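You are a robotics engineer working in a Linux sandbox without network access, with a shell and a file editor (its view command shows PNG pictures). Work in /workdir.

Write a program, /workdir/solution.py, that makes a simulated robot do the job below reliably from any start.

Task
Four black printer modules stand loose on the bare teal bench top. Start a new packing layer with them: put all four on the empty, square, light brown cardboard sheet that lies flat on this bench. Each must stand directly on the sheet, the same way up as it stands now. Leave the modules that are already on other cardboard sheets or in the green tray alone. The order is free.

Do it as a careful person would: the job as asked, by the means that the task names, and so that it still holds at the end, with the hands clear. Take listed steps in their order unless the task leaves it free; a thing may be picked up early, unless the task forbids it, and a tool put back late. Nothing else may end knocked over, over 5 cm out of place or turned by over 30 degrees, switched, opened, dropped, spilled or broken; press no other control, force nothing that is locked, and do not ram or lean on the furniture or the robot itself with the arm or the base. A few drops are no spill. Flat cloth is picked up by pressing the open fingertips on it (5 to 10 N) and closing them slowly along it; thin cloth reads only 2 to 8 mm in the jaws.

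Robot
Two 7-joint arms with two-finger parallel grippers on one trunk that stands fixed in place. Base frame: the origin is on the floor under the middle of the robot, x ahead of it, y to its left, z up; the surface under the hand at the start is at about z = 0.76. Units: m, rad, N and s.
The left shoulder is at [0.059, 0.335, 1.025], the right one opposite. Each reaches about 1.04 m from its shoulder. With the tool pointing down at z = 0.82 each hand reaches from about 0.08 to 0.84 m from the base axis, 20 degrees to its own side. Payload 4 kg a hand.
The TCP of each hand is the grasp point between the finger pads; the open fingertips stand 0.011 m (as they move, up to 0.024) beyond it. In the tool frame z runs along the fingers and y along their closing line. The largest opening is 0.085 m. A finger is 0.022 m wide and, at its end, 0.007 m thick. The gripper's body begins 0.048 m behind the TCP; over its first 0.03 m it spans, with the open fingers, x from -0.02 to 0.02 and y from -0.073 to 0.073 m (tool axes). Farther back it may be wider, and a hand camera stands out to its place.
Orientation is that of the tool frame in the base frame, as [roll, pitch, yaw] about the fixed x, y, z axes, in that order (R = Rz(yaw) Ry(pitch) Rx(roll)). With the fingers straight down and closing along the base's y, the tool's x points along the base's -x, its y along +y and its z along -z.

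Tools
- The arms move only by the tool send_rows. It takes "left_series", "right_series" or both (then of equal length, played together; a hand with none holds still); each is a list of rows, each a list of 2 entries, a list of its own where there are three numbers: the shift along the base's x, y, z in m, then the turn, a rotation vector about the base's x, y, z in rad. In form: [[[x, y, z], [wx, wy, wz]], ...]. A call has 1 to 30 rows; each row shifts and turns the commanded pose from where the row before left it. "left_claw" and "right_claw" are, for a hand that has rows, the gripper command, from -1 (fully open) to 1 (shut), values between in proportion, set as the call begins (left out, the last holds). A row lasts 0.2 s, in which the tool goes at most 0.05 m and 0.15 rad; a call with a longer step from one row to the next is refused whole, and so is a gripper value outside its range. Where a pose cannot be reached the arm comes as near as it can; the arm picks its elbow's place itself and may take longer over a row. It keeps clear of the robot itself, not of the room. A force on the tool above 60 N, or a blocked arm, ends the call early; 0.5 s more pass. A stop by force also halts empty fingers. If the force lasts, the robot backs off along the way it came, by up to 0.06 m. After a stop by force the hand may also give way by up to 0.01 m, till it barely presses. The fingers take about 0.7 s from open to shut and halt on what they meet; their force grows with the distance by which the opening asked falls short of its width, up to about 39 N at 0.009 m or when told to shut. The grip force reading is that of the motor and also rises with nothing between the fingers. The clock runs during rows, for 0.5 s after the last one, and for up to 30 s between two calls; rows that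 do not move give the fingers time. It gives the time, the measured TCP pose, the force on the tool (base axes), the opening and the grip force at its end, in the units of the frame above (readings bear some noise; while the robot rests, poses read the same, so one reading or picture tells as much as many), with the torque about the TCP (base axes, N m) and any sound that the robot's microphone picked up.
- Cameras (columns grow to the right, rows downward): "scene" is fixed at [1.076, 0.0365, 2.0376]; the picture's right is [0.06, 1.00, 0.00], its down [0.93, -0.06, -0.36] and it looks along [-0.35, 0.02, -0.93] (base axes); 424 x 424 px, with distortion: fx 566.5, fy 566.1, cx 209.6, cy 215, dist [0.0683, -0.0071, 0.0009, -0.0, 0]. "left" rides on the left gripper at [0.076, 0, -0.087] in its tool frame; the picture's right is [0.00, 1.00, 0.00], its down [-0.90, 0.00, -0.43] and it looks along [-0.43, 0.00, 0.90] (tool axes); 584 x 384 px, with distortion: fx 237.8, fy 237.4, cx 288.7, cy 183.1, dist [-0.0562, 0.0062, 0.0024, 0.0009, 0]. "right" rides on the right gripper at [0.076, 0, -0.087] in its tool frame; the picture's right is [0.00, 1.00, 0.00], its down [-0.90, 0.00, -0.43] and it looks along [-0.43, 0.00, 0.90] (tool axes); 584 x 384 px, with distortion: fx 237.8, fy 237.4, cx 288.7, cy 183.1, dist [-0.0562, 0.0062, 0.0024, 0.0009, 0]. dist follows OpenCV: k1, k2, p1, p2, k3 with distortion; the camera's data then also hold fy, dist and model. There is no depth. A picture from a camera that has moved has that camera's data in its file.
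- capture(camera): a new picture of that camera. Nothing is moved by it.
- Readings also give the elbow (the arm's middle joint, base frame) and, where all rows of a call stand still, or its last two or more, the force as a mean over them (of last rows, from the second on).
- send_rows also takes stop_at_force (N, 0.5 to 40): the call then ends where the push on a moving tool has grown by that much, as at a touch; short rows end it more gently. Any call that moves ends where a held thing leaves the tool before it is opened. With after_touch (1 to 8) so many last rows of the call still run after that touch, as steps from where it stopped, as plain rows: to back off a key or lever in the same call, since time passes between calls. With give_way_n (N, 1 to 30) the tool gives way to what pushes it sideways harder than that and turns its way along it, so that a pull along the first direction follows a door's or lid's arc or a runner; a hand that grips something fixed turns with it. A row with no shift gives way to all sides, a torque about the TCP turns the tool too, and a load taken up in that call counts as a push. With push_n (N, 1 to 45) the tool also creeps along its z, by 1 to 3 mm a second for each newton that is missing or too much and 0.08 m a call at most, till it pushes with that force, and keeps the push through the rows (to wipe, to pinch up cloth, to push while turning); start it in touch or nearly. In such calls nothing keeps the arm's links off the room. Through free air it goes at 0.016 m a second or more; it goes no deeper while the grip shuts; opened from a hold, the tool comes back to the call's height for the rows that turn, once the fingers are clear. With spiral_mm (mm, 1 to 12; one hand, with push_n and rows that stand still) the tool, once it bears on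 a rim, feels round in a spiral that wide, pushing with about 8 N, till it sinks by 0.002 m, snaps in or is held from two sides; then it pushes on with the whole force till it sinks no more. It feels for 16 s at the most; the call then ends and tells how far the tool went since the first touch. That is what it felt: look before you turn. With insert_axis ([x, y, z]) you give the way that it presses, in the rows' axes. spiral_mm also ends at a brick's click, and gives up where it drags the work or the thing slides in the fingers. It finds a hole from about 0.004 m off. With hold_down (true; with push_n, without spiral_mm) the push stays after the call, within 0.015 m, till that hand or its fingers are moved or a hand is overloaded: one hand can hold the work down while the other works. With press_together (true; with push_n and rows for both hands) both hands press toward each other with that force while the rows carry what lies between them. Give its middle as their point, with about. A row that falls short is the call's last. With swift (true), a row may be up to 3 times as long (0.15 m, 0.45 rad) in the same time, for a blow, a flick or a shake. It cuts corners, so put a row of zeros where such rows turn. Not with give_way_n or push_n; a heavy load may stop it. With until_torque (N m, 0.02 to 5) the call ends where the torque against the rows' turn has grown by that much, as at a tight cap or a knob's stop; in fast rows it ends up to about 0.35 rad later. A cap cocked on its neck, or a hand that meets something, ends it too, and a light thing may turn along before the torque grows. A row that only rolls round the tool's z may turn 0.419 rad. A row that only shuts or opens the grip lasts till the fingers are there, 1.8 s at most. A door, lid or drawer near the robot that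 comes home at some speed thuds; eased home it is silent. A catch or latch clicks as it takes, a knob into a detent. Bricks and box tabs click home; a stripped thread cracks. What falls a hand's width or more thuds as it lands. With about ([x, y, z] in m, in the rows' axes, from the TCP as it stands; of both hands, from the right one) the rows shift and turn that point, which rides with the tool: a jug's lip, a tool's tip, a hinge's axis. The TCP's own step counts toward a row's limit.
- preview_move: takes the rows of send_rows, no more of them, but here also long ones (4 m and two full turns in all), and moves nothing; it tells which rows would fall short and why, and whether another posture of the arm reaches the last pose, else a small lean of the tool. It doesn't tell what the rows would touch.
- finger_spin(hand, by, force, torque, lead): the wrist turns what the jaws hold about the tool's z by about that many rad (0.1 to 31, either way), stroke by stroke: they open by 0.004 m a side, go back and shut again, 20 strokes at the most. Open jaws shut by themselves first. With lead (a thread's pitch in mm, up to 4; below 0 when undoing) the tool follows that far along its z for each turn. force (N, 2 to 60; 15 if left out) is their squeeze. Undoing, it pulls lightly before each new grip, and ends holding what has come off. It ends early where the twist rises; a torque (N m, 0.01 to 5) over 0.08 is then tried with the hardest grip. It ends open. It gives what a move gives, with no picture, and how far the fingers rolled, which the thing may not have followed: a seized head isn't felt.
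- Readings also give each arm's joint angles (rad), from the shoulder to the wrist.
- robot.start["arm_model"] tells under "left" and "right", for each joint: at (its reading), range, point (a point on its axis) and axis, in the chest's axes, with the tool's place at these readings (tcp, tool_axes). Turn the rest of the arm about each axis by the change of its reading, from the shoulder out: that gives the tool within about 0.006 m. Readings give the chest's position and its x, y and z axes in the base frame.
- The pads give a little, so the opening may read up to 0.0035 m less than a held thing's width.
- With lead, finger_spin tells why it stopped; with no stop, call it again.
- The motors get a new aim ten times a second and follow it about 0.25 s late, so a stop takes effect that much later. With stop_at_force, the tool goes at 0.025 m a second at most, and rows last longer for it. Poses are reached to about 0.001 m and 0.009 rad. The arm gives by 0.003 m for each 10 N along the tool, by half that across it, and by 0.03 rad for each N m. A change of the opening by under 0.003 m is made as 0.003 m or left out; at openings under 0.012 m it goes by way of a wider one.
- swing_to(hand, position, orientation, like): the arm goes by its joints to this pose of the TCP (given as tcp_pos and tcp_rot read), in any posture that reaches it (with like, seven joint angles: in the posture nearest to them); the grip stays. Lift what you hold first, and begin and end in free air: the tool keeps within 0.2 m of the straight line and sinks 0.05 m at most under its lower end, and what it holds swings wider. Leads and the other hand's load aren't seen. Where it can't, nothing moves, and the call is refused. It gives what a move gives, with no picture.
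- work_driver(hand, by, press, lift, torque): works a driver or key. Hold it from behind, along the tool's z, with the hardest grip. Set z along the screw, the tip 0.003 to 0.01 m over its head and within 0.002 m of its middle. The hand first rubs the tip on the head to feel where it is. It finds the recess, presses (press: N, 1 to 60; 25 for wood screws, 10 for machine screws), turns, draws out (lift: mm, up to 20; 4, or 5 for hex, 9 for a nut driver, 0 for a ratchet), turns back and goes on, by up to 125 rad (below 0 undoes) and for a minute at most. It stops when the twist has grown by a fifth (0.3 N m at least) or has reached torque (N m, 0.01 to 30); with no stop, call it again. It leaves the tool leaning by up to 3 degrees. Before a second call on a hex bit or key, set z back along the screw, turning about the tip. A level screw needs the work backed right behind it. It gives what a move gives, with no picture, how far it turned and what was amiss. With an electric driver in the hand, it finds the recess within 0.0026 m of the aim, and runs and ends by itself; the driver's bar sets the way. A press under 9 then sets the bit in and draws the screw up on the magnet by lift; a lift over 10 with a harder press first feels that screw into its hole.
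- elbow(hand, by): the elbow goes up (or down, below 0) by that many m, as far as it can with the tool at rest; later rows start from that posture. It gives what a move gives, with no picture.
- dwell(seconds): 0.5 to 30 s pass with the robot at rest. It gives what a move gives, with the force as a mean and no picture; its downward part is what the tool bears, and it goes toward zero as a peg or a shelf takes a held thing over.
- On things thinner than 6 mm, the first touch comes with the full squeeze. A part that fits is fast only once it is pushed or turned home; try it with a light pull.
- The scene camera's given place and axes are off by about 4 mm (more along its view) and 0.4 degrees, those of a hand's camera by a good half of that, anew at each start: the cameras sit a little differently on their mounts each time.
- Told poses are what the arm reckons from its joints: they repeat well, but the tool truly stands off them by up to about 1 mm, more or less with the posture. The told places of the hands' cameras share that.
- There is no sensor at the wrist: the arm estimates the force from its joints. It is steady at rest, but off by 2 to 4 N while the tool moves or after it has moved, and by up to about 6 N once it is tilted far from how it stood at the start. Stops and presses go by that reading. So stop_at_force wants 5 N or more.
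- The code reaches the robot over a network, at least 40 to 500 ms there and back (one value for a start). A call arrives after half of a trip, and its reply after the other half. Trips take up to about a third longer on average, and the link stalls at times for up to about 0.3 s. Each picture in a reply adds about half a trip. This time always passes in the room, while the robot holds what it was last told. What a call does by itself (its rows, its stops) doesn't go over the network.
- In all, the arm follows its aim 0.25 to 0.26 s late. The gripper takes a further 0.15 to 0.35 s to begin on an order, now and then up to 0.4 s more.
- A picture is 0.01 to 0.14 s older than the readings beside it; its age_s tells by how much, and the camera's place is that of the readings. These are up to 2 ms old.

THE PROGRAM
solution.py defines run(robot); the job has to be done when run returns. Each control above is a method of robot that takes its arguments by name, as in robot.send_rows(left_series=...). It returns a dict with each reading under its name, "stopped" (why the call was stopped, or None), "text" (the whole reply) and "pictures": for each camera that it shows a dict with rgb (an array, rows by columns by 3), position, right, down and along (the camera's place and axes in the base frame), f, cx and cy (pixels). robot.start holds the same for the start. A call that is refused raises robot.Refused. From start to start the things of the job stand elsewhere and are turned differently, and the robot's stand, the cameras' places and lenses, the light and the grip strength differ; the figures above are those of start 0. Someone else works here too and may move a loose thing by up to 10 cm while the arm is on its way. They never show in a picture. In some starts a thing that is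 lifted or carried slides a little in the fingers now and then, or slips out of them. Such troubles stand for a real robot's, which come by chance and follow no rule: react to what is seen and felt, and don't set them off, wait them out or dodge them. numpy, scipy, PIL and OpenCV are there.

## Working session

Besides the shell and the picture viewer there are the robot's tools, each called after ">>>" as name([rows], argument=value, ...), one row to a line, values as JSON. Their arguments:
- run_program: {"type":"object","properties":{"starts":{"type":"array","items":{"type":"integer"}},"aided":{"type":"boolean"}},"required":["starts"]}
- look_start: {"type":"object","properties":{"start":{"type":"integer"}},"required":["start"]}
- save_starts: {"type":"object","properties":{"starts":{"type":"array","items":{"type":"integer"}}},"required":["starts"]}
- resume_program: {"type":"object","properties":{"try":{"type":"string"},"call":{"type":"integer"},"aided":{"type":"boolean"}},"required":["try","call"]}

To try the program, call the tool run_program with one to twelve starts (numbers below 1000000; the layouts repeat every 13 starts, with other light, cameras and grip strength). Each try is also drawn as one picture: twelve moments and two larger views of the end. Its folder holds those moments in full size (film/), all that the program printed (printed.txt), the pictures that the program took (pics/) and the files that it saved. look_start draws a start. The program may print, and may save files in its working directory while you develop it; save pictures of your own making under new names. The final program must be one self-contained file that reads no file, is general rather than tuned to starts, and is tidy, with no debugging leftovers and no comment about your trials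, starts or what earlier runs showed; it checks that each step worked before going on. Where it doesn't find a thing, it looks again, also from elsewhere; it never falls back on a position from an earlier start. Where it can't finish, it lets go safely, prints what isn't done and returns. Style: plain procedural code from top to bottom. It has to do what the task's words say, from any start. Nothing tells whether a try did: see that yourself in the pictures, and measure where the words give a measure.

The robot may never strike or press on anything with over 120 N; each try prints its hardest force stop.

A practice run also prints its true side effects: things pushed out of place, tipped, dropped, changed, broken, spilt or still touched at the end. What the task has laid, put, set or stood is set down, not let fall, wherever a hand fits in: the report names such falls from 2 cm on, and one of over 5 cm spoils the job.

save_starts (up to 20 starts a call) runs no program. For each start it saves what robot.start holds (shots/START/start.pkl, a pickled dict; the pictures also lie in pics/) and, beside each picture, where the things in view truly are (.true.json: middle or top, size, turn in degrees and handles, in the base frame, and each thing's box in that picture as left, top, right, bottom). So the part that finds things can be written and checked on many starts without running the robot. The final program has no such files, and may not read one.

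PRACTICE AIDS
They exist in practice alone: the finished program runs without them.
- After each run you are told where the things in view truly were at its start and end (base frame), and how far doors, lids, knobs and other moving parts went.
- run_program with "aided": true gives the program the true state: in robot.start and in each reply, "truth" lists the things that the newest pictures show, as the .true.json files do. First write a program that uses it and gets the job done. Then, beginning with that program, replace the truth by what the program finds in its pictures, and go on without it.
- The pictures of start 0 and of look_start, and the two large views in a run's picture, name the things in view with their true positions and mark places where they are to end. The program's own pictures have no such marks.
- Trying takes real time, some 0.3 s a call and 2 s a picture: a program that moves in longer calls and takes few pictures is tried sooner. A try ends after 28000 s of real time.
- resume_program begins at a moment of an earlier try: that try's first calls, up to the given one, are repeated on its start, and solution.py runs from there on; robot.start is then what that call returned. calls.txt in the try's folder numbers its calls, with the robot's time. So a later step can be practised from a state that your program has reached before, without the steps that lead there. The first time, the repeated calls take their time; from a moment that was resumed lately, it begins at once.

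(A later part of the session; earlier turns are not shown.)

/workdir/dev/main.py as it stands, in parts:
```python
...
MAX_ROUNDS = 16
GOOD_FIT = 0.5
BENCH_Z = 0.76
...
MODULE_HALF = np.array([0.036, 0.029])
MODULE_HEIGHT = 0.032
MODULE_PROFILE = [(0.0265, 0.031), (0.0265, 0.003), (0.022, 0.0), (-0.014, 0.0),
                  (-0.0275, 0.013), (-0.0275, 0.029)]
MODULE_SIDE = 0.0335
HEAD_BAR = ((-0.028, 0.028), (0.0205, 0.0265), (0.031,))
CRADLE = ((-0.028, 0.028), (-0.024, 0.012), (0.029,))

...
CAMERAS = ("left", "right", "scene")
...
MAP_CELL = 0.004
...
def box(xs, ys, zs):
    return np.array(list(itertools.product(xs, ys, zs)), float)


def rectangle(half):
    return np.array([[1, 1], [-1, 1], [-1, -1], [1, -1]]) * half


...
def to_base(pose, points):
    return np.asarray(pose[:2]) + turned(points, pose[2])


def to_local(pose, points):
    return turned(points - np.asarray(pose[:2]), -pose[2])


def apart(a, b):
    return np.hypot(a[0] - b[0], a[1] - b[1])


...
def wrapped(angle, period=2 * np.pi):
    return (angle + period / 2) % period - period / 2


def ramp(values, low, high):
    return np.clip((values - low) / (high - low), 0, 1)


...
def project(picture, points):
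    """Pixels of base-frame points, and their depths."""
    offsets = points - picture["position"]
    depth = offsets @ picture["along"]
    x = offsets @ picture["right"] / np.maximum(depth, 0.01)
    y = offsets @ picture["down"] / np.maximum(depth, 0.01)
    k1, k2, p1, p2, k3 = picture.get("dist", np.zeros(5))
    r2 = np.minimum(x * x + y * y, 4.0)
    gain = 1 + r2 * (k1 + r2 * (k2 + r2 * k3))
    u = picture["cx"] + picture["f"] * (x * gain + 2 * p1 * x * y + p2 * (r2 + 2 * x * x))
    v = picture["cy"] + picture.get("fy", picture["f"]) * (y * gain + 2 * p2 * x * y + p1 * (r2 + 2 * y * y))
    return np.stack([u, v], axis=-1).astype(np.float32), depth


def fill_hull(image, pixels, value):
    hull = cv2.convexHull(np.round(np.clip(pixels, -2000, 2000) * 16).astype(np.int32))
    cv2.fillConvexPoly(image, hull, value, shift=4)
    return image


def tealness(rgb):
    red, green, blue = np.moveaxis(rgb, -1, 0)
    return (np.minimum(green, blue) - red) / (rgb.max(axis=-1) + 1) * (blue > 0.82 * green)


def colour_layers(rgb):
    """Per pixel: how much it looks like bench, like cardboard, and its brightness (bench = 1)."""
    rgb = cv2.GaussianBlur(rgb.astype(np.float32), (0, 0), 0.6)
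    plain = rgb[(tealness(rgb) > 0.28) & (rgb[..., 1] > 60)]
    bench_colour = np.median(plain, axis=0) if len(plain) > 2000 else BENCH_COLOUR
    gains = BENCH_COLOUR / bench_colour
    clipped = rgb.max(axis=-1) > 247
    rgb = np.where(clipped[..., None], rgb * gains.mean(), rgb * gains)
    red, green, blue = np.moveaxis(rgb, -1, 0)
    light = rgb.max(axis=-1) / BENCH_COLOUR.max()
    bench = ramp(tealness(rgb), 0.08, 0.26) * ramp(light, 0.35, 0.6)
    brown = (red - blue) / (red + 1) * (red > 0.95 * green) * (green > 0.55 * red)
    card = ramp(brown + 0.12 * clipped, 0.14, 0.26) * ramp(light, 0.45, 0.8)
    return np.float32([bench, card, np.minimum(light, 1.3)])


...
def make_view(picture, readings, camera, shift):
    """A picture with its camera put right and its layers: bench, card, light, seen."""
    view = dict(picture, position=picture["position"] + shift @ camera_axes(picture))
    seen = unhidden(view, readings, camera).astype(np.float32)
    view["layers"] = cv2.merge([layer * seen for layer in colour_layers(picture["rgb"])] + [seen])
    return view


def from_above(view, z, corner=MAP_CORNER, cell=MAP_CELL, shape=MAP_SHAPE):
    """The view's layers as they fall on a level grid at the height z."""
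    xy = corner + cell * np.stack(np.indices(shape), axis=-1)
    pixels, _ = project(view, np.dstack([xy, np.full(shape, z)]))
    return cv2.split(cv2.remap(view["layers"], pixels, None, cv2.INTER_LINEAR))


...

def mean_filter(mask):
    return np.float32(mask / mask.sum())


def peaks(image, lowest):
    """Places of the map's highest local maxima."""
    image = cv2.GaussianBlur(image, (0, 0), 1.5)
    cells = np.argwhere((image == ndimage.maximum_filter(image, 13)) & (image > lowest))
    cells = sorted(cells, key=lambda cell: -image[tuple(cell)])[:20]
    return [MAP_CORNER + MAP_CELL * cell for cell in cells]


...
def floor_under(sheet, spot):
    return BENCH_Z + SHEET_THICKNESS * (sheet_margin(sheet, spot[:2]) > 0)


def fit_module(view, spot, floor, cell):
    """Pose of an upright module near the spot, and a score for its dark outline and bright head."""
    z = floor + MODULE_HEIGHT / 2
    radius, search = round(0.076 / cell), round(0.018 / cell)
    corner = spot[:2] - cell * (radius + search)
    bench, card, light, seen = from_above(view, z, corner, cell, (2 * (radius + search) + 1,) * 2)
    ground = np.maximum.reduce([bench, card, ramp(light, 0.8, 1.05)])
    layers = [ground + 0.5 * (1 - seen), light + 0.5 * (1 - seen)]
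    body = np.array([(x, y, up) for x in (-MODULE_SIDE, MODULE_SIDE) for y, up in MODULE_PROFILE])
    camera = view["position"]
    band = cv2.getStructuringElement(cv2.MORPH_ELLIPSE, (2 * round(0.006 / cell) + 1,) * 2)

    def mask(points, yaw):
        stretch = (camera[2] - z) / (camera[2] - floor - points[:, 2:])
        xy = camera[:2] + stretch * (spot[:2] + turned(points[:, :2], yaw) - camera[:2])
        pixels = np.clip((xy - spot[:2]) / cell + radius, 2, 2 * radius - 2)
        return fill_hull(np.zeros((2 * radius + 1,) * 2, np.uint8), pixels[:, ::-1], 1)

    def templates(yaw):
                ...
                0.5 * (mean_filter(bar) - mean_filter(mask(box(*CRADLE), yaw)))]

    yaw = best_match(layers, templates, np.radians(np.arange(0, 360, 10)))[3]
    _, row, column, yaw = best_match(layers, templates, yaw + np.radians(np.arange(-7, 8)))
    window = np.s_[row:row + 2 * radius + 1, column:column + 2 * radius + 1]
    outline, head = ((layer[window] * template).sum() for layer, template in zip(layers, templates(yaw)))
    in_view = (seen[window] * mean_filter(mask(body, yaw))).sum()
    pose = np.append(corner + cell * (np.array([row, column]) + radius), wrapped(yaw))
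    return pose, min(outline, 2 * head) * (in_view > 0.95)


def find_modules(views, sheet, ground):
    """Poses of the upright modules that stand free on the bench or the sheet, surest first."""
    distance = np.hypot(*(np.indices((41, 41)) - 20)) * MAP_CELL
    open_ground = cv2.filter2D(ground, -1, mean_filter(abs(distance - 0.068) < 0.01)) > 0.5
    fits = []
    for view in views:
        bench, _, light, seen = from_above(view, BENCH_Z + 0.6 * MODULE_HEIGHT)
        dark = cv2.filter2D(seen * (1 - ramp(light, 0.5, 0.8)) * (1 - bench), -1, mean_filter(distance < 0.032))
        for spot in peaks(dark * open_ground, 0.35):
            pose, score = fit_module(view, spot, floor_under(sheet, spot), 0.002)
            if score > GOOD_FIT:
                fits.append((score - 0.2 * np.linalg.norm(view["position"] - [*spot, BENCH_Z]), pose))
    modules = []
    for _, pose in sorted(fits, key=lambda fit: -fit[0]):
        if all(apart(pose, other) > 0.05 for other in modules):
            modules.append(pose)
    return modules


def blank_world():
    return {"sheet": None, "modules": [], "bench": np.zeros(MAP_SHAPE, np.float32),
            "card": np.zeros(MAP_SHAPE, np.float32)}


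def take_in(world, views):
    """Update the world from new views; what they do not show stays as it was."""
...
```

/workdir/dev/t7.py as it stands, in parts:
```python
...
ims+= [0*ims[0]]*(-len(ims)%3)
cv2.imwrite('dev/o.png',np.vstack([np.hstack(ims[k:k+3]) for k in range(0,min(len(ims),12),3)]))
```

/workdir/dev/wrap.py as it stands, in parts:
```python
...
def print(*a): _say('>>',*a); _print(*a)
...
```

```bash
cd /workdir; cat > dev/data.py <<'E'
import sys,json,pickle,glob,os; sys.path.insert(0,'dev')
import numpy as np
from main import *
def tpose(t):
    p=np.array([*t['centre'][:2],np.radians(t['yaw'])])
    if t['size'][1]>.07: p[:2]=to_base(p,np.array([0,-0.010]))
    return p
def entries(pattern='runs/*'):
    for r in sorted(glob.glob(pattern)):
        if not os.path.exists(r+'/log.pkl'): continue
        L=pickle.load(open(r+'/log.pkl','rb'))
        for i,e in enumerate(L):
            if not isinstance(e,dict) or not e.get('truth') or 'picture' not in e or 'shift' not in e: continue
            e['id']=f"{r[5:]}:{i}"
            c=e['camera']
            e['kind']='scene' if c=='scene' else 'lookout' if e['readings'][c+'_tcp_pos'][2]>.95 else 'hover' if e['readings'][c+'_grip_width']>.084 else 'carry'
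            e['mods']=[(tpose(t),t['centre'][2],t.get('tilt',0),t['name'][0]+('r' if t['size'][1]>.07 else '')) for t in e['truth'] if 'printer module' in t['name'] and t['centre'][1]<.55 and t['centre'][0]<1.1]
            yield e
def V(e): return make_view(e['picture'],e['readings'],e['camera'],np.zeros(3))
E
cat > dev/crops.py <<'E'
# cache small crops round each true module
from data import *
out=[]
for e in entries():
    v=V(e)
    for p,z,tilt,nm in e['mods']:
        if z>.7805 or tilt>2: continue
        floor=0.763 if z>.7775 else .76
        px,d=project(v,np.c_[to_base(p,rectangle(np.array([.1,.1]))).repeat(2,0),[.76,.8]*4])
        if d.min()<.02: continue
        H,W=v['rgb'].shape[:2]
        x0,y0=np.clip(px.min(0).astype(int)-2,0,[W,H]); x1,y1=np.clip(px.max(0).astype(int)+3,0,[W,H])
        if x1-x0<10 or y1-y0<10: continue
        seen=from_above(v,.78,p[:2]-.04,.004,(21,21))[3].mean()
        if seen<.9: continue
        c={k:x for k,x in v.items() if k not in('rgb','layers')}; c['cx']-=x0; c['cy']-=y0
        rgb=v['rgb']; b=cv2.GaussianBlur(rgb.astype(np.float32),(0,0),.6); plain=b[(tealness(b)>.28)&(b[...,1]>60)]
        c['rgb']=rgb[y0:y1,x0:x1].copy(); c['layers']=v['layers'][y0:y1,x0:x1].copy(); c['bench_colour']=np.median(plain,0)
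        key=(e['id'].split(':')[0],e['camera'],tuple(np.round(v['position'],2)),tuple(np.round(p,2)))
        if any(o['key']==key for o in out): continue
        out.append(dict(view=c,pose=p,floor=floor,kind=e['kind'],name=nm,id=e['id'],key=key,dist=float(np.linalg.norm(v['position']-[*p[:2],.78]))))
pickle.dump(out,open('dev/crops.pkl','wb'))
import collections; print(collections.Counter(o['kind'] for o in out))
E
cat > dev/ev.py <<'E'
import sys,pickle,importlib; sys.path.insert(0,'dev')
import numpy as np
M=importlib.import_module(sys.argv[1] if len(sys.argv)>1 else 'main')
from main import *
C=pickle.load(open('dev/crops.pkl','rb')); rs=np.random.RandomState(0); R=[]
for c in C:
    cell=.001 if c['kind']=='hover' and c['dist']<.25 else .002
    p,s=M.fit_module(c['view'],c['pose'][:2]+rs.uniform(-.007,.007,2),c['floor'],cell)
    R.append((*(to_local(c['pose'],p[:2])*1000),np.degrees(wrapped(p[2]-c['pose'][2])),s))
R=np.array(R); np.save('dev/R.npy',R)
K=np.array([c['kind']+('N' if c['dist']<.25 else '' if c['dist']<.6 or c['kind']=='scene' else 'F') for c in C])
for k in sorted(set(K)):
    r=R[K==k]; ok=abs(r[:,2])<20
    print(f"{k:9s} n{len(r):3d} flips {(~ok).sum():3d} (good-scored {((~ok)&(r[:,3]>M.GOOD_FIT)).sum()}) low {(r[:,3]<M.GOOD_FIT).sum():3d} mean",r[ok,:3].mean(0).round(1),'sd',r[ok,:3].std(0).round(1),'score',np.percentile(r[:,3],[0,10,50]).round(2))
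E
time python3 dev/crops.py; time python3 dev/ev.py
```

```text
Counter({'lookout': 134, 'scene': 60, 'hover': 33, 'carry': 5})
carry     n  1 flips   0 (good-scored 0) low   0 mean [-1.2 -1.8 -2. ] sd [0. 0. 0.] score [0.63 0.63 0.63]
carryN    n  4 flips   0 (good-scored 0) low   2 mean [-0.   0.7 -0.2] sd [1.5 1.7 1.1] score [0.   0.14 0.51]
hoverN    n 33 flips   0 (good-scored 0) low   0 mean [-0.7 -0.6  0.2] sd [1.3 1.2 0.9] score [0.55 0.66 0.75]
lookout   n 90 flips  21 (good-scored 15) low  16 mean [ 0.6  0.7 -0.9] sd [2.7 2.3 2.4] score [0.35 0.42 0.57]
lookoutF  n 44 flips   2 (good-scored 1) low  13 mean [ 1.2  1.3 -1.2] sd [2.7 3.1 2.6] score [0.31 0.39 0.54]
scene     n 60 flips  13 (good-scored 11) low   8 mean [ 2.2  2.  -0.2] sd [5.9 5.1 1.9] score [0.41 0.49 0.58]
real	0m23.272s
user	0m22.764s
sys	0m0.660s

real	0m16.163s
user	0m16.274s
sys	0m0.088s
```

```bash
cd /workdir; cat > dev/mos.py <<'E'
import sys,pickle; sys.path.insert(0,'dev')
from main import *
C=pickle.load(open('dev/crops.pkl','rb')); R=np.load('dev/R.npy')
kind=sys.argv[1]
idx=[i for i,c in enumerate(C) if c['kind']==kind]
if len(sys.argv)>2: idx=[i for i in idx if abs(R[i,2])>20 or R[i,3]<.5]
ims=[]
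for i in idx[:48]:
    c=C[i]; g=(np.stack(np.indices((150,150)),-1)-74.5)*.0008
    loc=np.dstack([g[...,1],-g[...,0]]); xy=to_base(c['pose'],loc)
    px,_=project(c['view'],np.dstack([xy,np.full((150,150),c['floor']+.028)]))
    im=cv2.remap(c['view']['rgb'],px,None,cv2.INTER_CUBIC)[...,::-1].copy()
    d=to_local(c['pose'],c['view']['position'][:2])/(c['view']['position'][2]-.79)
    cv2.putText(im,f"{i} {R[i,2]:.0f} {R[i,3]:.2f}",(2,11),0,.4,(255,255,255)); cv2.putText(im,f"{d[0]:.1f} {d[1]:.1f}",(2,146),0,.4,(255,255,255))
    for q in rectangle(MODULE_HALF): cv2.circle(im,(int(q[0]/.0008+74.5),int(74.5-q[1]/.0008)),1,(0,0,255),-1)
    ims.append(im)
ims+=[0*ims[0]]*(-len(ims)%8)
cv2.imwrite('dev/o.png',np.vstack([np.hstack(ims[k:k+8]) for k in range(0,len(ims),8)]))
E
python3 dev/mos.py lookout bad; cp dev/o.png dev/o1.png; python3 dev/mos.py hover
```

```text
(no output)
```

View /workdir/dev/o1.png

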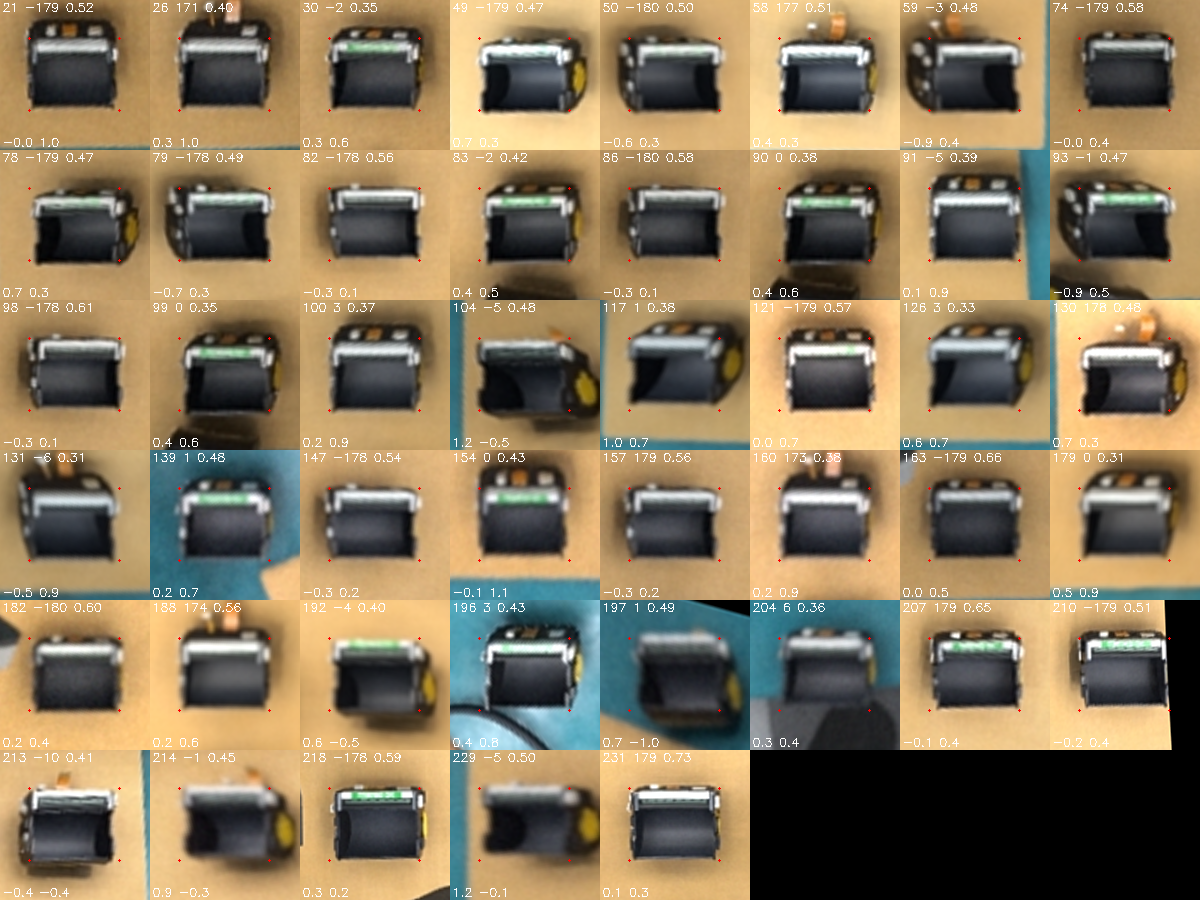

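View /workdir/dev/o.png

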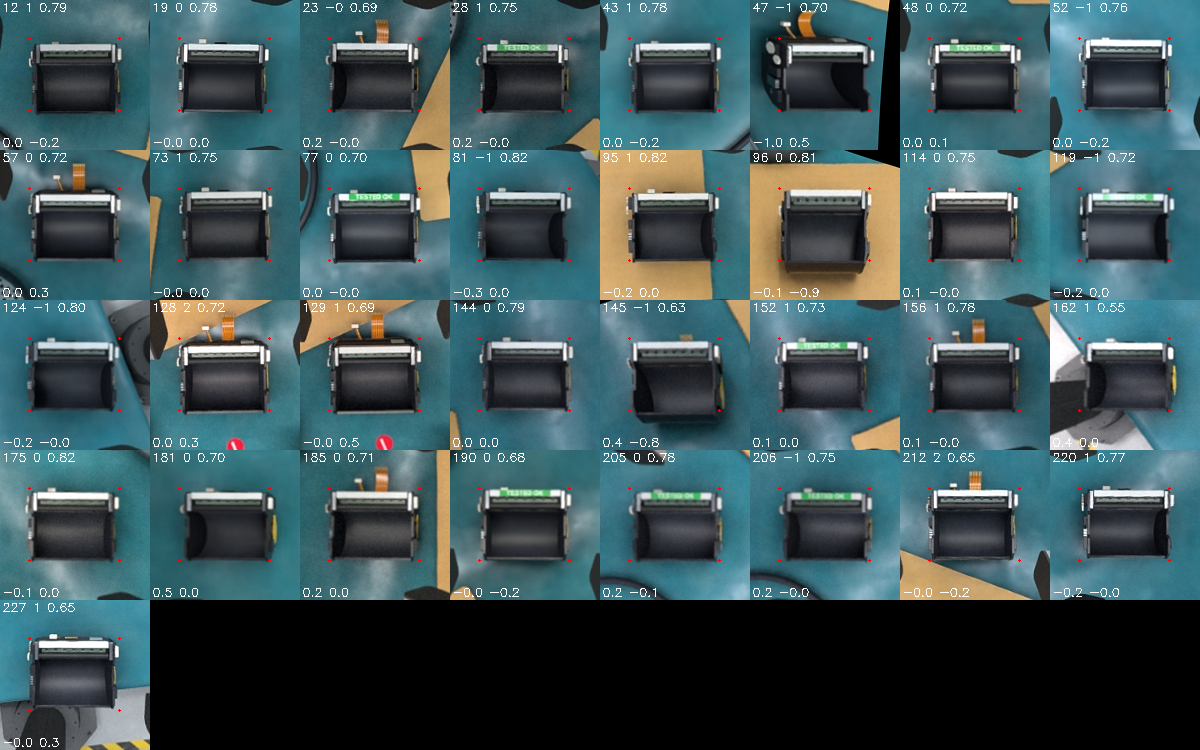

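```bash
cd /workdir; cat > dev/opt.py <<'E'
import sys,pickle; sys.path.insert(0,'dev')
from main import *
from scipy.optimize import minimize
C=[c for c in pickle.load(open('dev/crops.pkl','rb')) if c['kind']!='scene' and c['dist']<.6]
cell=.001; r=76
for c in C:
    z=c['floor']+.016; b,cd,l,seen=from_above(c['view'],z,c['pose'][:2]-cell*r,cell,(2*r+1,)*2)
    col=np.maximum(b,cd); c['g']=np.maximum(col,ramp(l,.8,1.05))+.5*(1-seen); c['s']=l*(1-col); c['z']=z
band=cv2.getStructuringElement(cv2.MORPH_ELLIPSE,(9,9))
def mask(c,points):
    cam=c['view']['position']; st=(cam[2]-c['z'])/(cam[2]-c['floor']-points[:,2:])
    xy=cam[:2]+st*(to_base(c['pose'],points[:,:2])-cam[:2])
    return fill_hull(np.zeros((2*r+1,)*2,np.uint8),((xy-c['pose'][:2])/cell+r)[:,::-1],1)
def bar(q): return box((-.028,.028),(q[0]/1000,q[1]/1000),(q[2]/1000,))
def fbar(q):
    t=0
    for c in C:
        m=mask(c,bar(q)); o=mask(c,box((-.028,.028),((q[0]-6)/1000,(q[1]+6)/1000),(q[2]/1000,)))-m
        t+=(c['s']*m).sum()/max(m.sum(),1)-(c['s']*o).sum()/max(o.sum(),1)
    return -t/len(C)
def cd(f,q,steps=(2,1,.5)):
    q=np.array(q,float); b=f(q)
    for s in steps:
        for _ in range(6):
            imp=False
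            for i in range(len(q)):
                for d in (s,-s):
                    p=q.copy(); p[i]+=d; v=f(p)
                    if v<b-1e-5: q,b,imp=p,v,True
            if not imp: break
    return q,b
qb,b=cd(fbar,[18,26,28]); print('bar',qb,b,fbar([20.5,26.5,31]))
def body(q): return np.array([(x,y,z) for x in q[:2] for y,z in q[2:].reshape(-1,2)])/1000
def fb(q):
    t=0
    for c in C:
        m=mask(c,body(q)); a=cv2.dilate(m,band)-m; rim=(m-cv2.erode(m,band))*(1-cv2.dilate(mask(c,bar(qb)),band))
        t+=(c['g']*a).sum()/a.sum()-(c['g']*rim).sum()/rim.sum()
    return -t/len(C)
q0=[-33.5,33.5,25,28,27,15,26.5,3,22,0,-14,0,-27.5,13,-27.5,27]
print(fb(np.array(q0)),*cd(fb,q0))
E
time python3 dev/opt.py
```

```text
bar [18.  26.  30.5] -0.510746854025232 -0.4199096572951238
-0.451158681683956 [-31.5  31.5  29.   28.5  26.   15.   24.5   9.   22.    2.  -15.   -2.
 -26.   11.  -27.5  27.5] -0.4945627281411882
real	0m10.312s
user	0m10.353s
sys	0m0.140s
```

```bash
cd /workdir; python3 - <<'E'
s=open('dev/main.py').read()
s=s.replace('''MODULE_PROFILE = [(0.0265, 0.031), (0.0265, 0.003), (0.022, 0.0), (-0.014, 0.0),
                  (-0.0275, 0.013), (-0.0275, 0.029)]
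MODULE_SIDE = 0.0335
HEAD_BAR = ((-0.028, 0.028), (0.0205, 0.0265), (0.031,))
CRADLE = ((-0.028, 0.028), (-0.024, 0.012), (0.029,))''','''MODULE_PROFILE = [(0.027, 0.029), (0.025, 0.007), (0.022, 0.001), (-0.015, 0.0), (-0.026, 0.011), (-0.028, 0.0275)]
MODULE_SIDE = 0.032
HEAD_BAR = ((-0.028, 0.028), (0.018, 0.026), (0.030,))
CRADLE = ((-0.028, 0.028), (-0.024, 0.010), (0.028,))''')
s=s.replace('''    ground = np.maximum.reduce([bench, card, ramp(light, 0.8, 1.05)])
    layers = [ground + 0.5 * (1 - seen), light + 0.5 * (1 - seen)]
''','''    coloured = np.maximum(bench, card)
    layers = [np.maximum(coloured, ramp(light, 0.8, 1.05)) + 0.5 * (1 - seen), light * (1 - coloured)]
''')
open('dev/m1.py','w').write(s)
s2=s.replace("ramp(tealness(rgb), 0.08, 0.26) * ramp(light, 0.35, 0.6)","ramp(tealness(rgb), 0.08, 0.26) * ramp(light, 0.3, 0.5)")
E
python3 dev/ev.py m1; python3 dev/mos.py lookout bad
```

```text
carry     n  1 flips   0 (good-scored 0) low   0 mean [-1.2 -1.8  2. ] sd [0. 0. 0.] score [0.67 0.67 0.67]
carryN    n  4 flips   0 (good-scored 0) low   1 mean [-0.5  0.7  0. ] sd [1.2 2.7 0.7] score [0.   0.16 0.57]
hoverN    n 33 flips   0 (good-scored 0) low   0 mean [-0.7 -0.5  0.2] sd [1.6 1.3 1. ] score [0.51 0.6  0.66]
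lookout   n 90 flips   1 (good-scored 1) low  27 mean [ 0.3  0.4 -0.4] sd [2.  2.  2.3] score [0.36 0.4  0.56]
lookoutF  n 44 flips   0 (good-scored 0) low  12 mean [ 1.1  0.8 -1.6] sd [2.4 2.7 2.7] score [0.33 0.41 0.56]
scene     n 60 flips   0 (good-scored 0) low  22 mean [ 1.7  1.4 -0.3] sd [5.5 4.7 2.1] score [0.31 0.43 0.55]
```

```bash
cd /workdir; cp dev/m1.py dev/main.py; cat > dev/fp.py <<'E'
from data import *
import types
src=open('dev/main.py').read()
import re
src=re.sub(r"    return pose, min\(outline.*\n","    REC.append((pose,outline,head,in_view)); return pose, 0\n",src)
M=types.ModuleType('m'); M.REC=[]; exec(src,M.__dict__)
out=[]; seen=set(); G=[]
def proc(G):
    views=[M.make_view(e['picture'],e['readings'],e['camera'],np.zeros(3)) for e in G]
    w=M.blank_world(); 
    fm=M.find_modules; arg=[]
    M.find_modules=lambda *a:(arg.append(a),[])[1]
    M.take_in(w,views); M.find_modules=fm
    if not arg: return
    for e,v in zip(G,views):
        M.REC.clear(); fm([v],*arg[0][1:])
        mods=[m for g in G for m in g['mods']]
        for p,o,h,iv in M.REC:
            m=min(mods,key=lambda m:apart(m[0],p))
            out.append(dict(id=e['id'],kind=e['kind'],pose=p,o=o,h=h,iv=iv,d=apart(m[0],p),dy=abs(wrapped(m[0][2]-p[2])),z=m[1],tilt=m[2],dist=np.linalg.norm(v['position']-[*p[:2],.78])))
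E_=list(entries(sys.argv[1]))
for i in range(len(E_)-2):
    G=E_[i:i+3]
    if [e['camera'] for e in G]==list(CAMERAS): proc(G)
pickle.dump(out,open(sys.argv[2],'wb'))
E
(python3 dev/fp.py 'runs/00[56]_start[0-3]' dev/fa.pkl & python3 dev/fp.py 'runs/006_start[4-6]' dev/fb.pkl; wait); cat > dev/fplot.py <<'E'
import pickle,numpy as np,cv2,glob
O=[o for f in glob.glob('dev/f?.pkl') for o in pickle.load(open(f,'rb'))]
im=np.full((700,1000,3),255,np.uint8)
P=lambda o,h:(int(100+o*1000),int(600-h*1000))
for k in np.arange(0,.9,.1): cv2.line(im,P(k,-.1),P(k,.6),(220,)*3); cv2.line(im,P(-.1,k),P(.9,k),(220,)*3); cv2.putText(im,f'{k:.1f}',P(k,-.09),0,.4,0); cv2.putText(im,f'{k:.1f}',P(-.09,k),0,.4,0)
for o in O:
    if o['iv']<.95: continue
    good=o['d']<.012 and o['dy']<.3
    col=(0,160,0) if good else (255,0,0) if o['d']<.05 else (0,0,255)
    cv2.circle(im,P(o['o'],o['h']),3,col,-1 if not good else 1)
cv2.imwrite('dev/o.png',im)
bad=sorted([o for o in O if o['iv']>.95 and not(o['d']<.012 and o['dy']<.3)],key=lambda o:-min(o['o'],2*o['h']))
for o in bad[:24]: print(o['id'],o['kind'],o['pose'].round(2),*[f"{k}{o[k]:.2f}" for k in('o','h','d','dy','tilt','dist')],o['z'])
E
python3 dev/fplot.py
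```

```text
005_start0:26 scene [0.59 0.12 3.11] o0.70 h0.35 d0.02 dy0.02 tilt0.00 dist1.35 0.779
005_start0:36 scene [0.59 0.12 3.11] o0.70 h0.35 d0.02 dy0.02 tilt0.00 dist1.35 0.779
005_start0:42 scene [0.59 0.12 3.11] o0.69 h0.34 d0.02 dy0.02 tilt0.00 dist1.35 0.779
005_start0:32 scene [0.59 0.12 3.11] o0.68 h0.34 d0.02 dy0.02 tilt0.00 dist1.35 0.779
005_start0:22 scene [0.59 0.12 3.11] o0.68 h0.34 d0.02 dy0.02 tilt0.00 dist1.35 0.779
005_start0:2 scene [ 0.58 -0.18  1.83] o0.70 h0.34 d0.02 dy0.02 tilt0.00 dist1.37 0.776
005_start0:39 scene [0.59 0.12 3.09] o0.72 h0.34 d0.02 dy0.03 tilt0.00 dist1.35 0.779
005_start0:6 scene [ 0.86  0.31 -2.9 ] o0.78 h0.32 d0.02 dy0.02 tilt0.00 dist1.30 0.776
005_start0:12 scene [ 0.86  0.31 -2.9 ] o0.78 h0.32 d0.02 dy0.02 tilt0.00 dist1.30 0.776
005_start0:9 scene [ 0.86  0.31 -2.91] o0.78 h0.32 d0.02 dy0.00 tilt0.00 dist1.30 0.776
005_start0:2 scene [ 0.86  0.31 -2.91] o0.78 h0.32 d0.02 dy0.00 tilt0.00 dist1.30 0.776
005_start0:42 scene [ 0.72 -0.02 -3.14] o0.71 h0.31 d0.02 dy0.03 tilt0.00 dist1.31 0.779
005_start0:9 scene [ 0.88 -0.08 -2.32] o0.65 h0.31 d0.02 dy0.03 tilt0.00 dist1.28 0.776
005_start0:6 scene [ 0.88 -0.08 -2.32] o0.65 h0.31 d0.02 dy0.03 tilt0.00 dist1.28 0.776
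005_start0:26 scene [ 0.88 -0.08 -2.32] o0.63 h0.31 d0.02 dy0.03 tilt0.00 dist1.28 0.776
005_start0:29 scene [ 0.88 -0.08 -2.32] o0.66 h0.31 d0.02 dy0.03 tilt0.00 dist1.28 0.776
005_start0:19 scene [ 0.88 -0.08 -2.32] o0.66 h0.31 d0.02 dy0.03 tilt0.00 dist1.28 0.776
005_start0:2 scene [ 0.88 -0.08 -2.32] o0.65 h0.31 d0.02 dy0.03 tilt0.00 dist1.28 0.776
005_start0:22 scene [ 0.88 -0.08 -2.32] o0.64 h0.31 d0.02 dy0.03 tilt0.00 dist1.28 0.776
005_start0:12 scene [ 0.88 -0.08 -2.32] o0.65 h0.31 d0.02 dy0.03 tilt0.00 dist1.28 0.776
005_start0:16 scene [ 0.86  0.05 -2.71] o0.62 h0.32 d0.02 dy0.00 tilt0.00 dist1.28 0.776
005_start0:32 scene [ 0.88 -0.08 -2.32] o0.65 h0.31 d0.02 dy0.03 tilt0.00 dist1.28 0.776
005_start0:39 scene [0.72 0.12 3.07] o0.74 h0.30 d0.02 dy0.03 tilt0.00 dist1.31 0.779
005_start0:32 scene [0.72 0.12 3.07] o0.72 h0.30 d0.02 dy0.03 tilt0.00 dist1.31 0.779
```

View /workdir/dev/o.png

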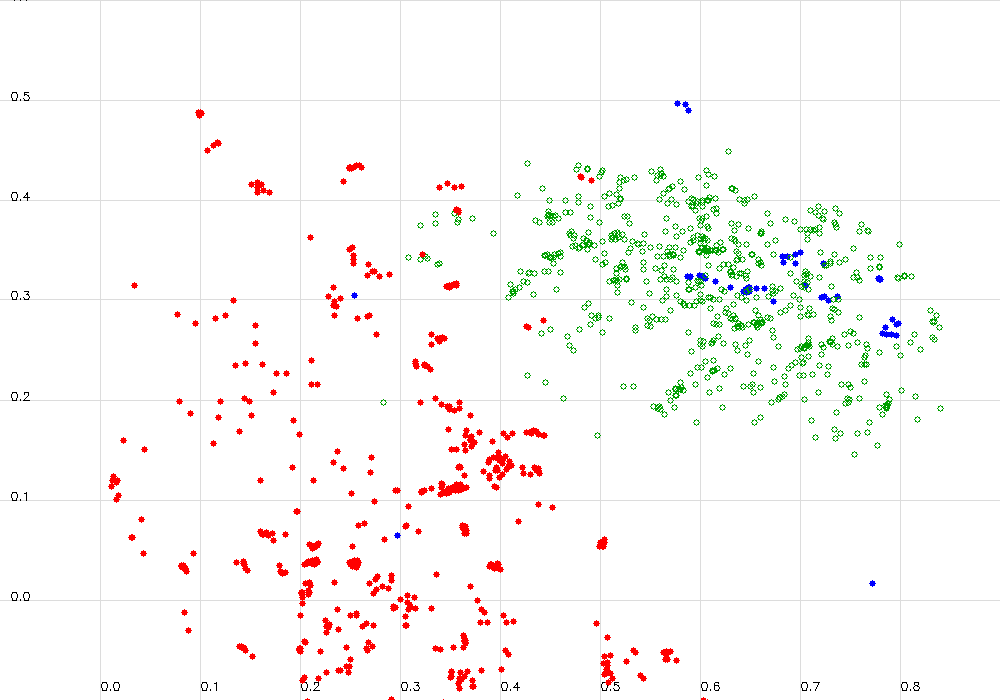

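```bash
cd /workdir; cat > dev/fmos.py <<'E'
from data import *
O=[o for f in glob.glob('dev/f?.pkl') for o in pickle.load(open(f,'rb')) if o['iv']>.95]
def uniq(L):
    out=[]
    for o in L:
        if not any(o['id'].split(':')[0]==p['id'].split(':')[0] and o['kind']==p['kind'] and apart(o['pose'],p['pose'])<.02 for p in out): out.append(o)
    return out
F=uniq(sorted([o for o in O if o['d']>.03],key=lambda o:-(o['o']+o['h'])))[:24]
T=uniq(sorted([o for o in O if o['d']<.03],key=lambda o:(o['o']+o['h'])))[:16]
ims=[];cache={}
for o in F+T:
    r,i=o['id'].split(':')
    if r not in cache: cache[r]=pickle.load(open(f'runs/{r}/log.pkl','rb'))
    v=V(cache[r][int(i)])
    g=(np.stack(np.indices((150,150)),-1)-74.5)*.0012
    xy=to_base(o['pose'],np.dstack([g[...,1],-g[...,0]]))
    px,_=project(v,np.dstack([xy,np.full((150,150),.788)]))
    im=cv2.remap(v['rgb'],px,None,cv2.INTER_CUBIC)[...,::-1].copy(); im[cv2.remap(v['layers'][...,3].copy(),px,None,cv2.INTER_LINEAR)<.5,2]=150
    cv2.putText(im,f"{o['id'][-5:]} {o['o']:.2f} {o['h']:.2f}",(2,11),0,.4,(0,255,255)); cv2.putText(im,f"{o['kind'][:4]} {o['pose'][0]:.2f} {o['pose'][1]:.2f} {o['dist']:.1f}",(2,146),0,.4,(0,255,255))
    ims.append(im)
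ims+=[0*ims[0]]*(-len(ims)%8)
cv2.imwrite('dev/o.png',np.vstack([np.hstack(ims[k:k+8]) for k in range(0,len(ims),8)]))
E
python3 dev/fmos.py
```

```text
(no output)
```

View /workdir/dev/o.png

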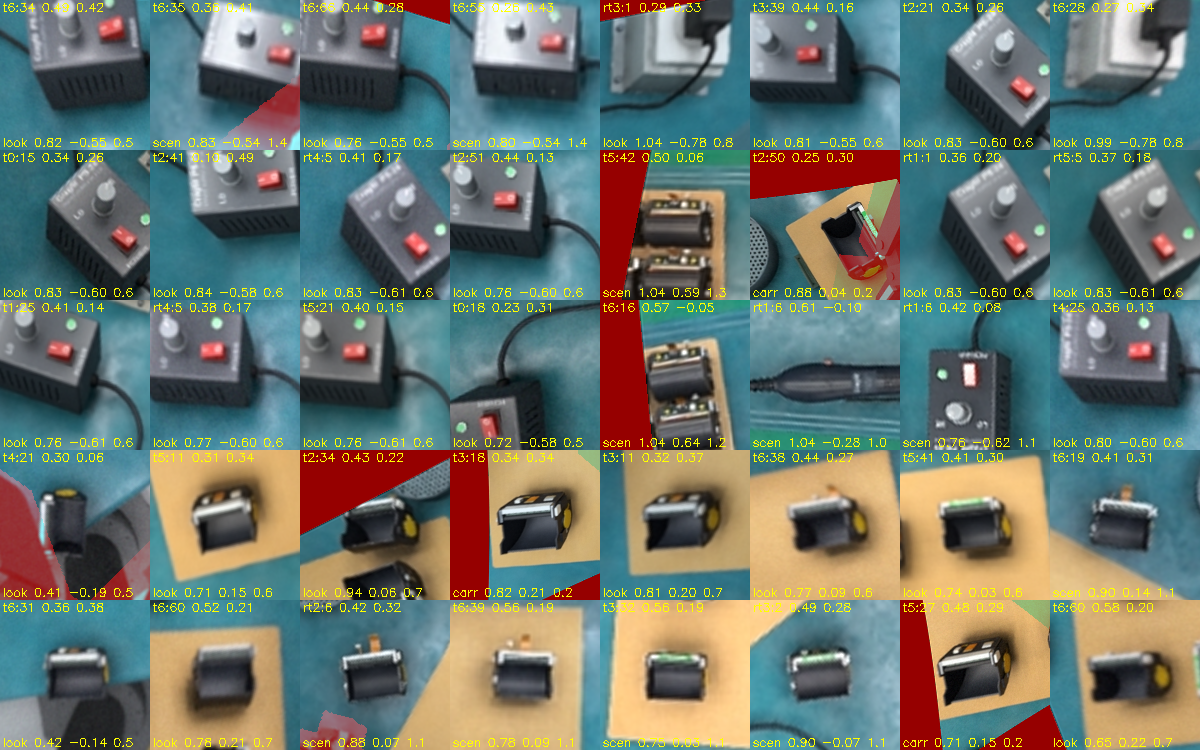

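```bash
cd /workdir; python3 - <<'E'
s=open('dev/main.py').read()
a=s.index('def find_modules('); b=s.index('            pose, score = fit_module(view, spot, floor_under(sheet, spot), 0.002)')
s=s[:a]+'''def find_modules(views, sheet, ground):
    """Poses of the upright modules that stand free on the bench or the sheet, surest first."""
    bare = np.uint8(ground > 0.5)
    bench_top = fill_hull(np.zeros_like(bare), cv2.findNonZero(cv2.morphologyEx(bare, cv2.MORPH_OPEN, disc(4))), 1)
    too_bulky = cv2.morphologyEx(bench_top * (1 - bare), cv2.MORPH_OPEN, disc(0.04 / MAP_CELL))
    fits = []
    for view in views:
        bench, _, light, seen = from_above(view, BENCH_Z + 0.6 * MODULE_HEIGHT)
        dark = seen * (1 - ramp(light, 0.5, 0.8)) * (1 - bench) * bench_top * (1 - too_bulky)
        for spot in peaks(cv2.filter2D(dark, -1, mean_filter(disc(0.032 / MAP_CELL))), 0.3):
'''+s[b:]
s=s.replace('''def mean_filter(mask):''','''def disc(radius):
    return cv2.getStructuringElement(cv2.MORPH_ELLIPSE, (2 * round(radius) + 1,) * 2)


def mean_filter(mask):''')
s=s.replace("band = cv2.getStructuringElement(cv2.MORPH_ELLIPSE, (2 * round(0.006 / cell) + 1,) * 2)","band = disc(0.006 / cell)")
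s=s.replace('''    image = cv2.GaussianBlur(image, (0, 0), 1.5)
''','')
s=s.replace("return pose, min(outline, 2 * head) * (in_view > 0.95)","return pose, min(outline + head, 5 * head) * (in_view > 0.95)").replace("GOOD_FIT = 0.5","GOOD_FIT = 0.65")
open('dev/main.py','w').write(s)
E
(python3 dev/fp.py 'runs/00[56]_start[0-3]' dev/fa.pkl & python3 dev/fp.py 'runs/006_start[4-6]' dev/fb.pkl; wait); python3 dev/fplot.py >/dev/null; cp dev/o.png dev/o1.png; python3 dev/fmos.py; python3 -c "
import cv2,numpy as np
a=cv2.resize(cv2.imread('dev/o1.png'),(800,560)); b=cv2.imread('dev/o.png'); cv2.imwrite('dev/o.png',np.vstack([np.pad(a,((0,0),(0,400),(0,0))),b]))"
```

```text
(no output)
```

View /workdir/dev/o.png

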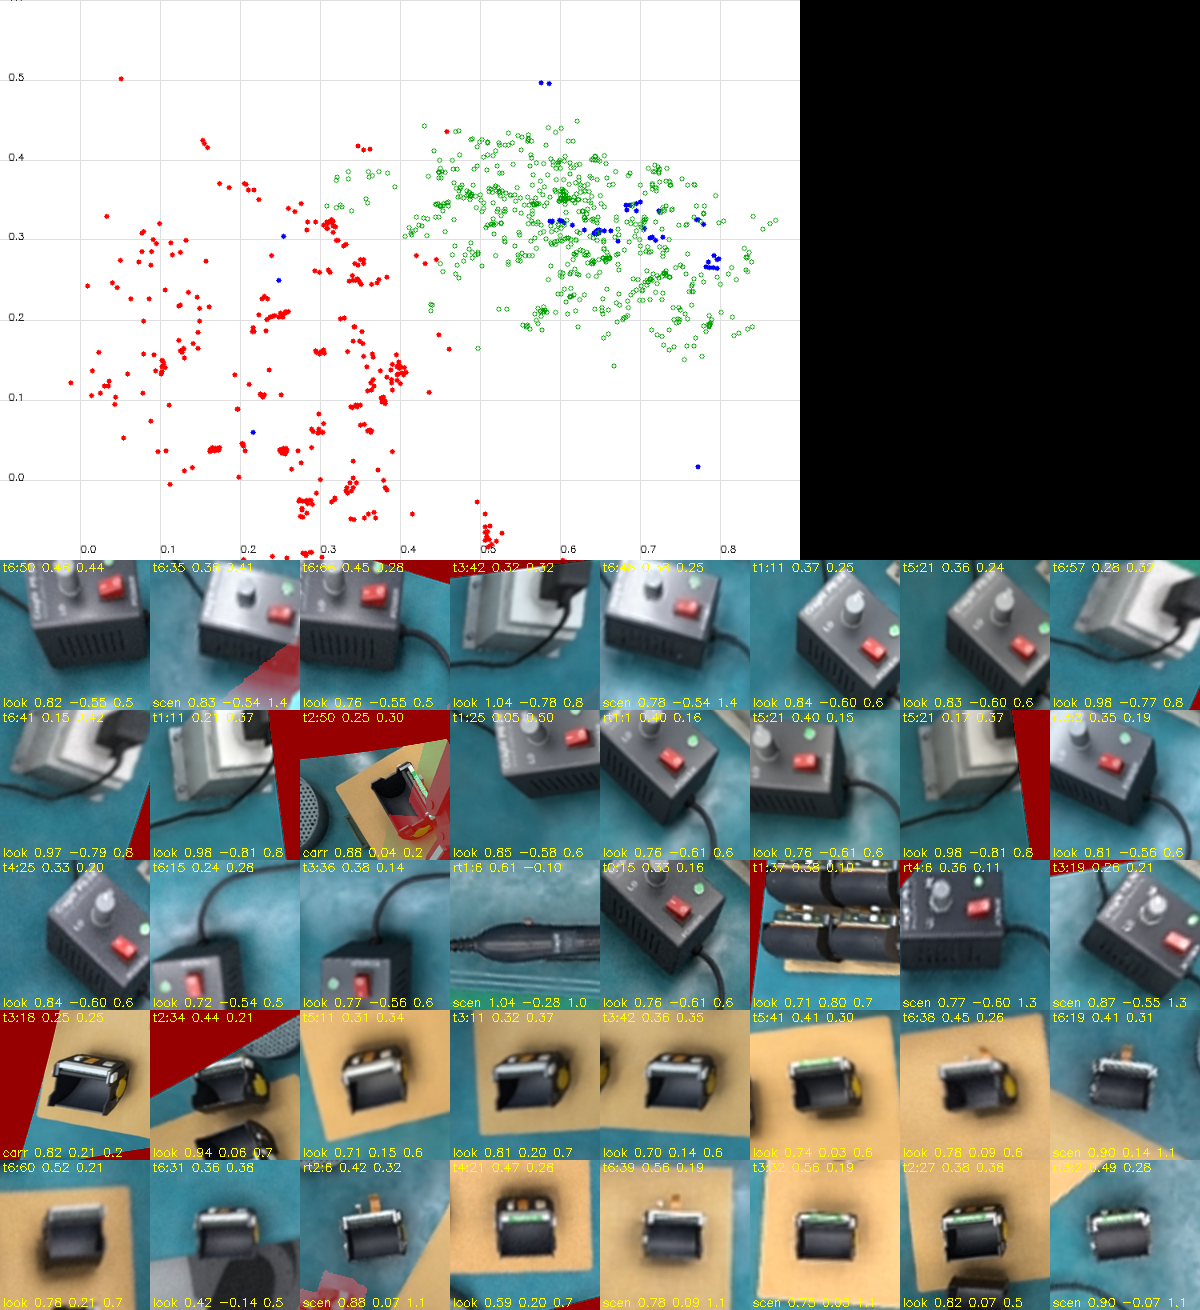

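```bash
cd /workdir; cat > dev/t8.py <<'E'
from data import *
ims=[]
for r,i in (('006_start6',0),('006_start6',33),('006_start6',49),('006_start1',0),('006_start5',0),('006_start3',0)):
    L=pickle.load(open(f'runs/{r}/log.pkl','rb'))
    while [e['camera'] for e in L[i:i+3]]!=list(CAMERAS): i+=1
    w=blank_world(); vs=[V(e) for e in L[i:i+3]]; take_in(w,vs)
    ims.append(np.dstack([np.uint8(255*from_above(v,.76)[0]) for v in vs]))
    ims.append(np.dstack([np.uint8(255*w['bench'])]*3))
cv2.imwrite('dev/o.png',np.vstack([np.hstack(ims[k:k+4]) for k in range(0,len(ims),4)]))
E
python3 dev/t8.py
```

```text
(no output)
```

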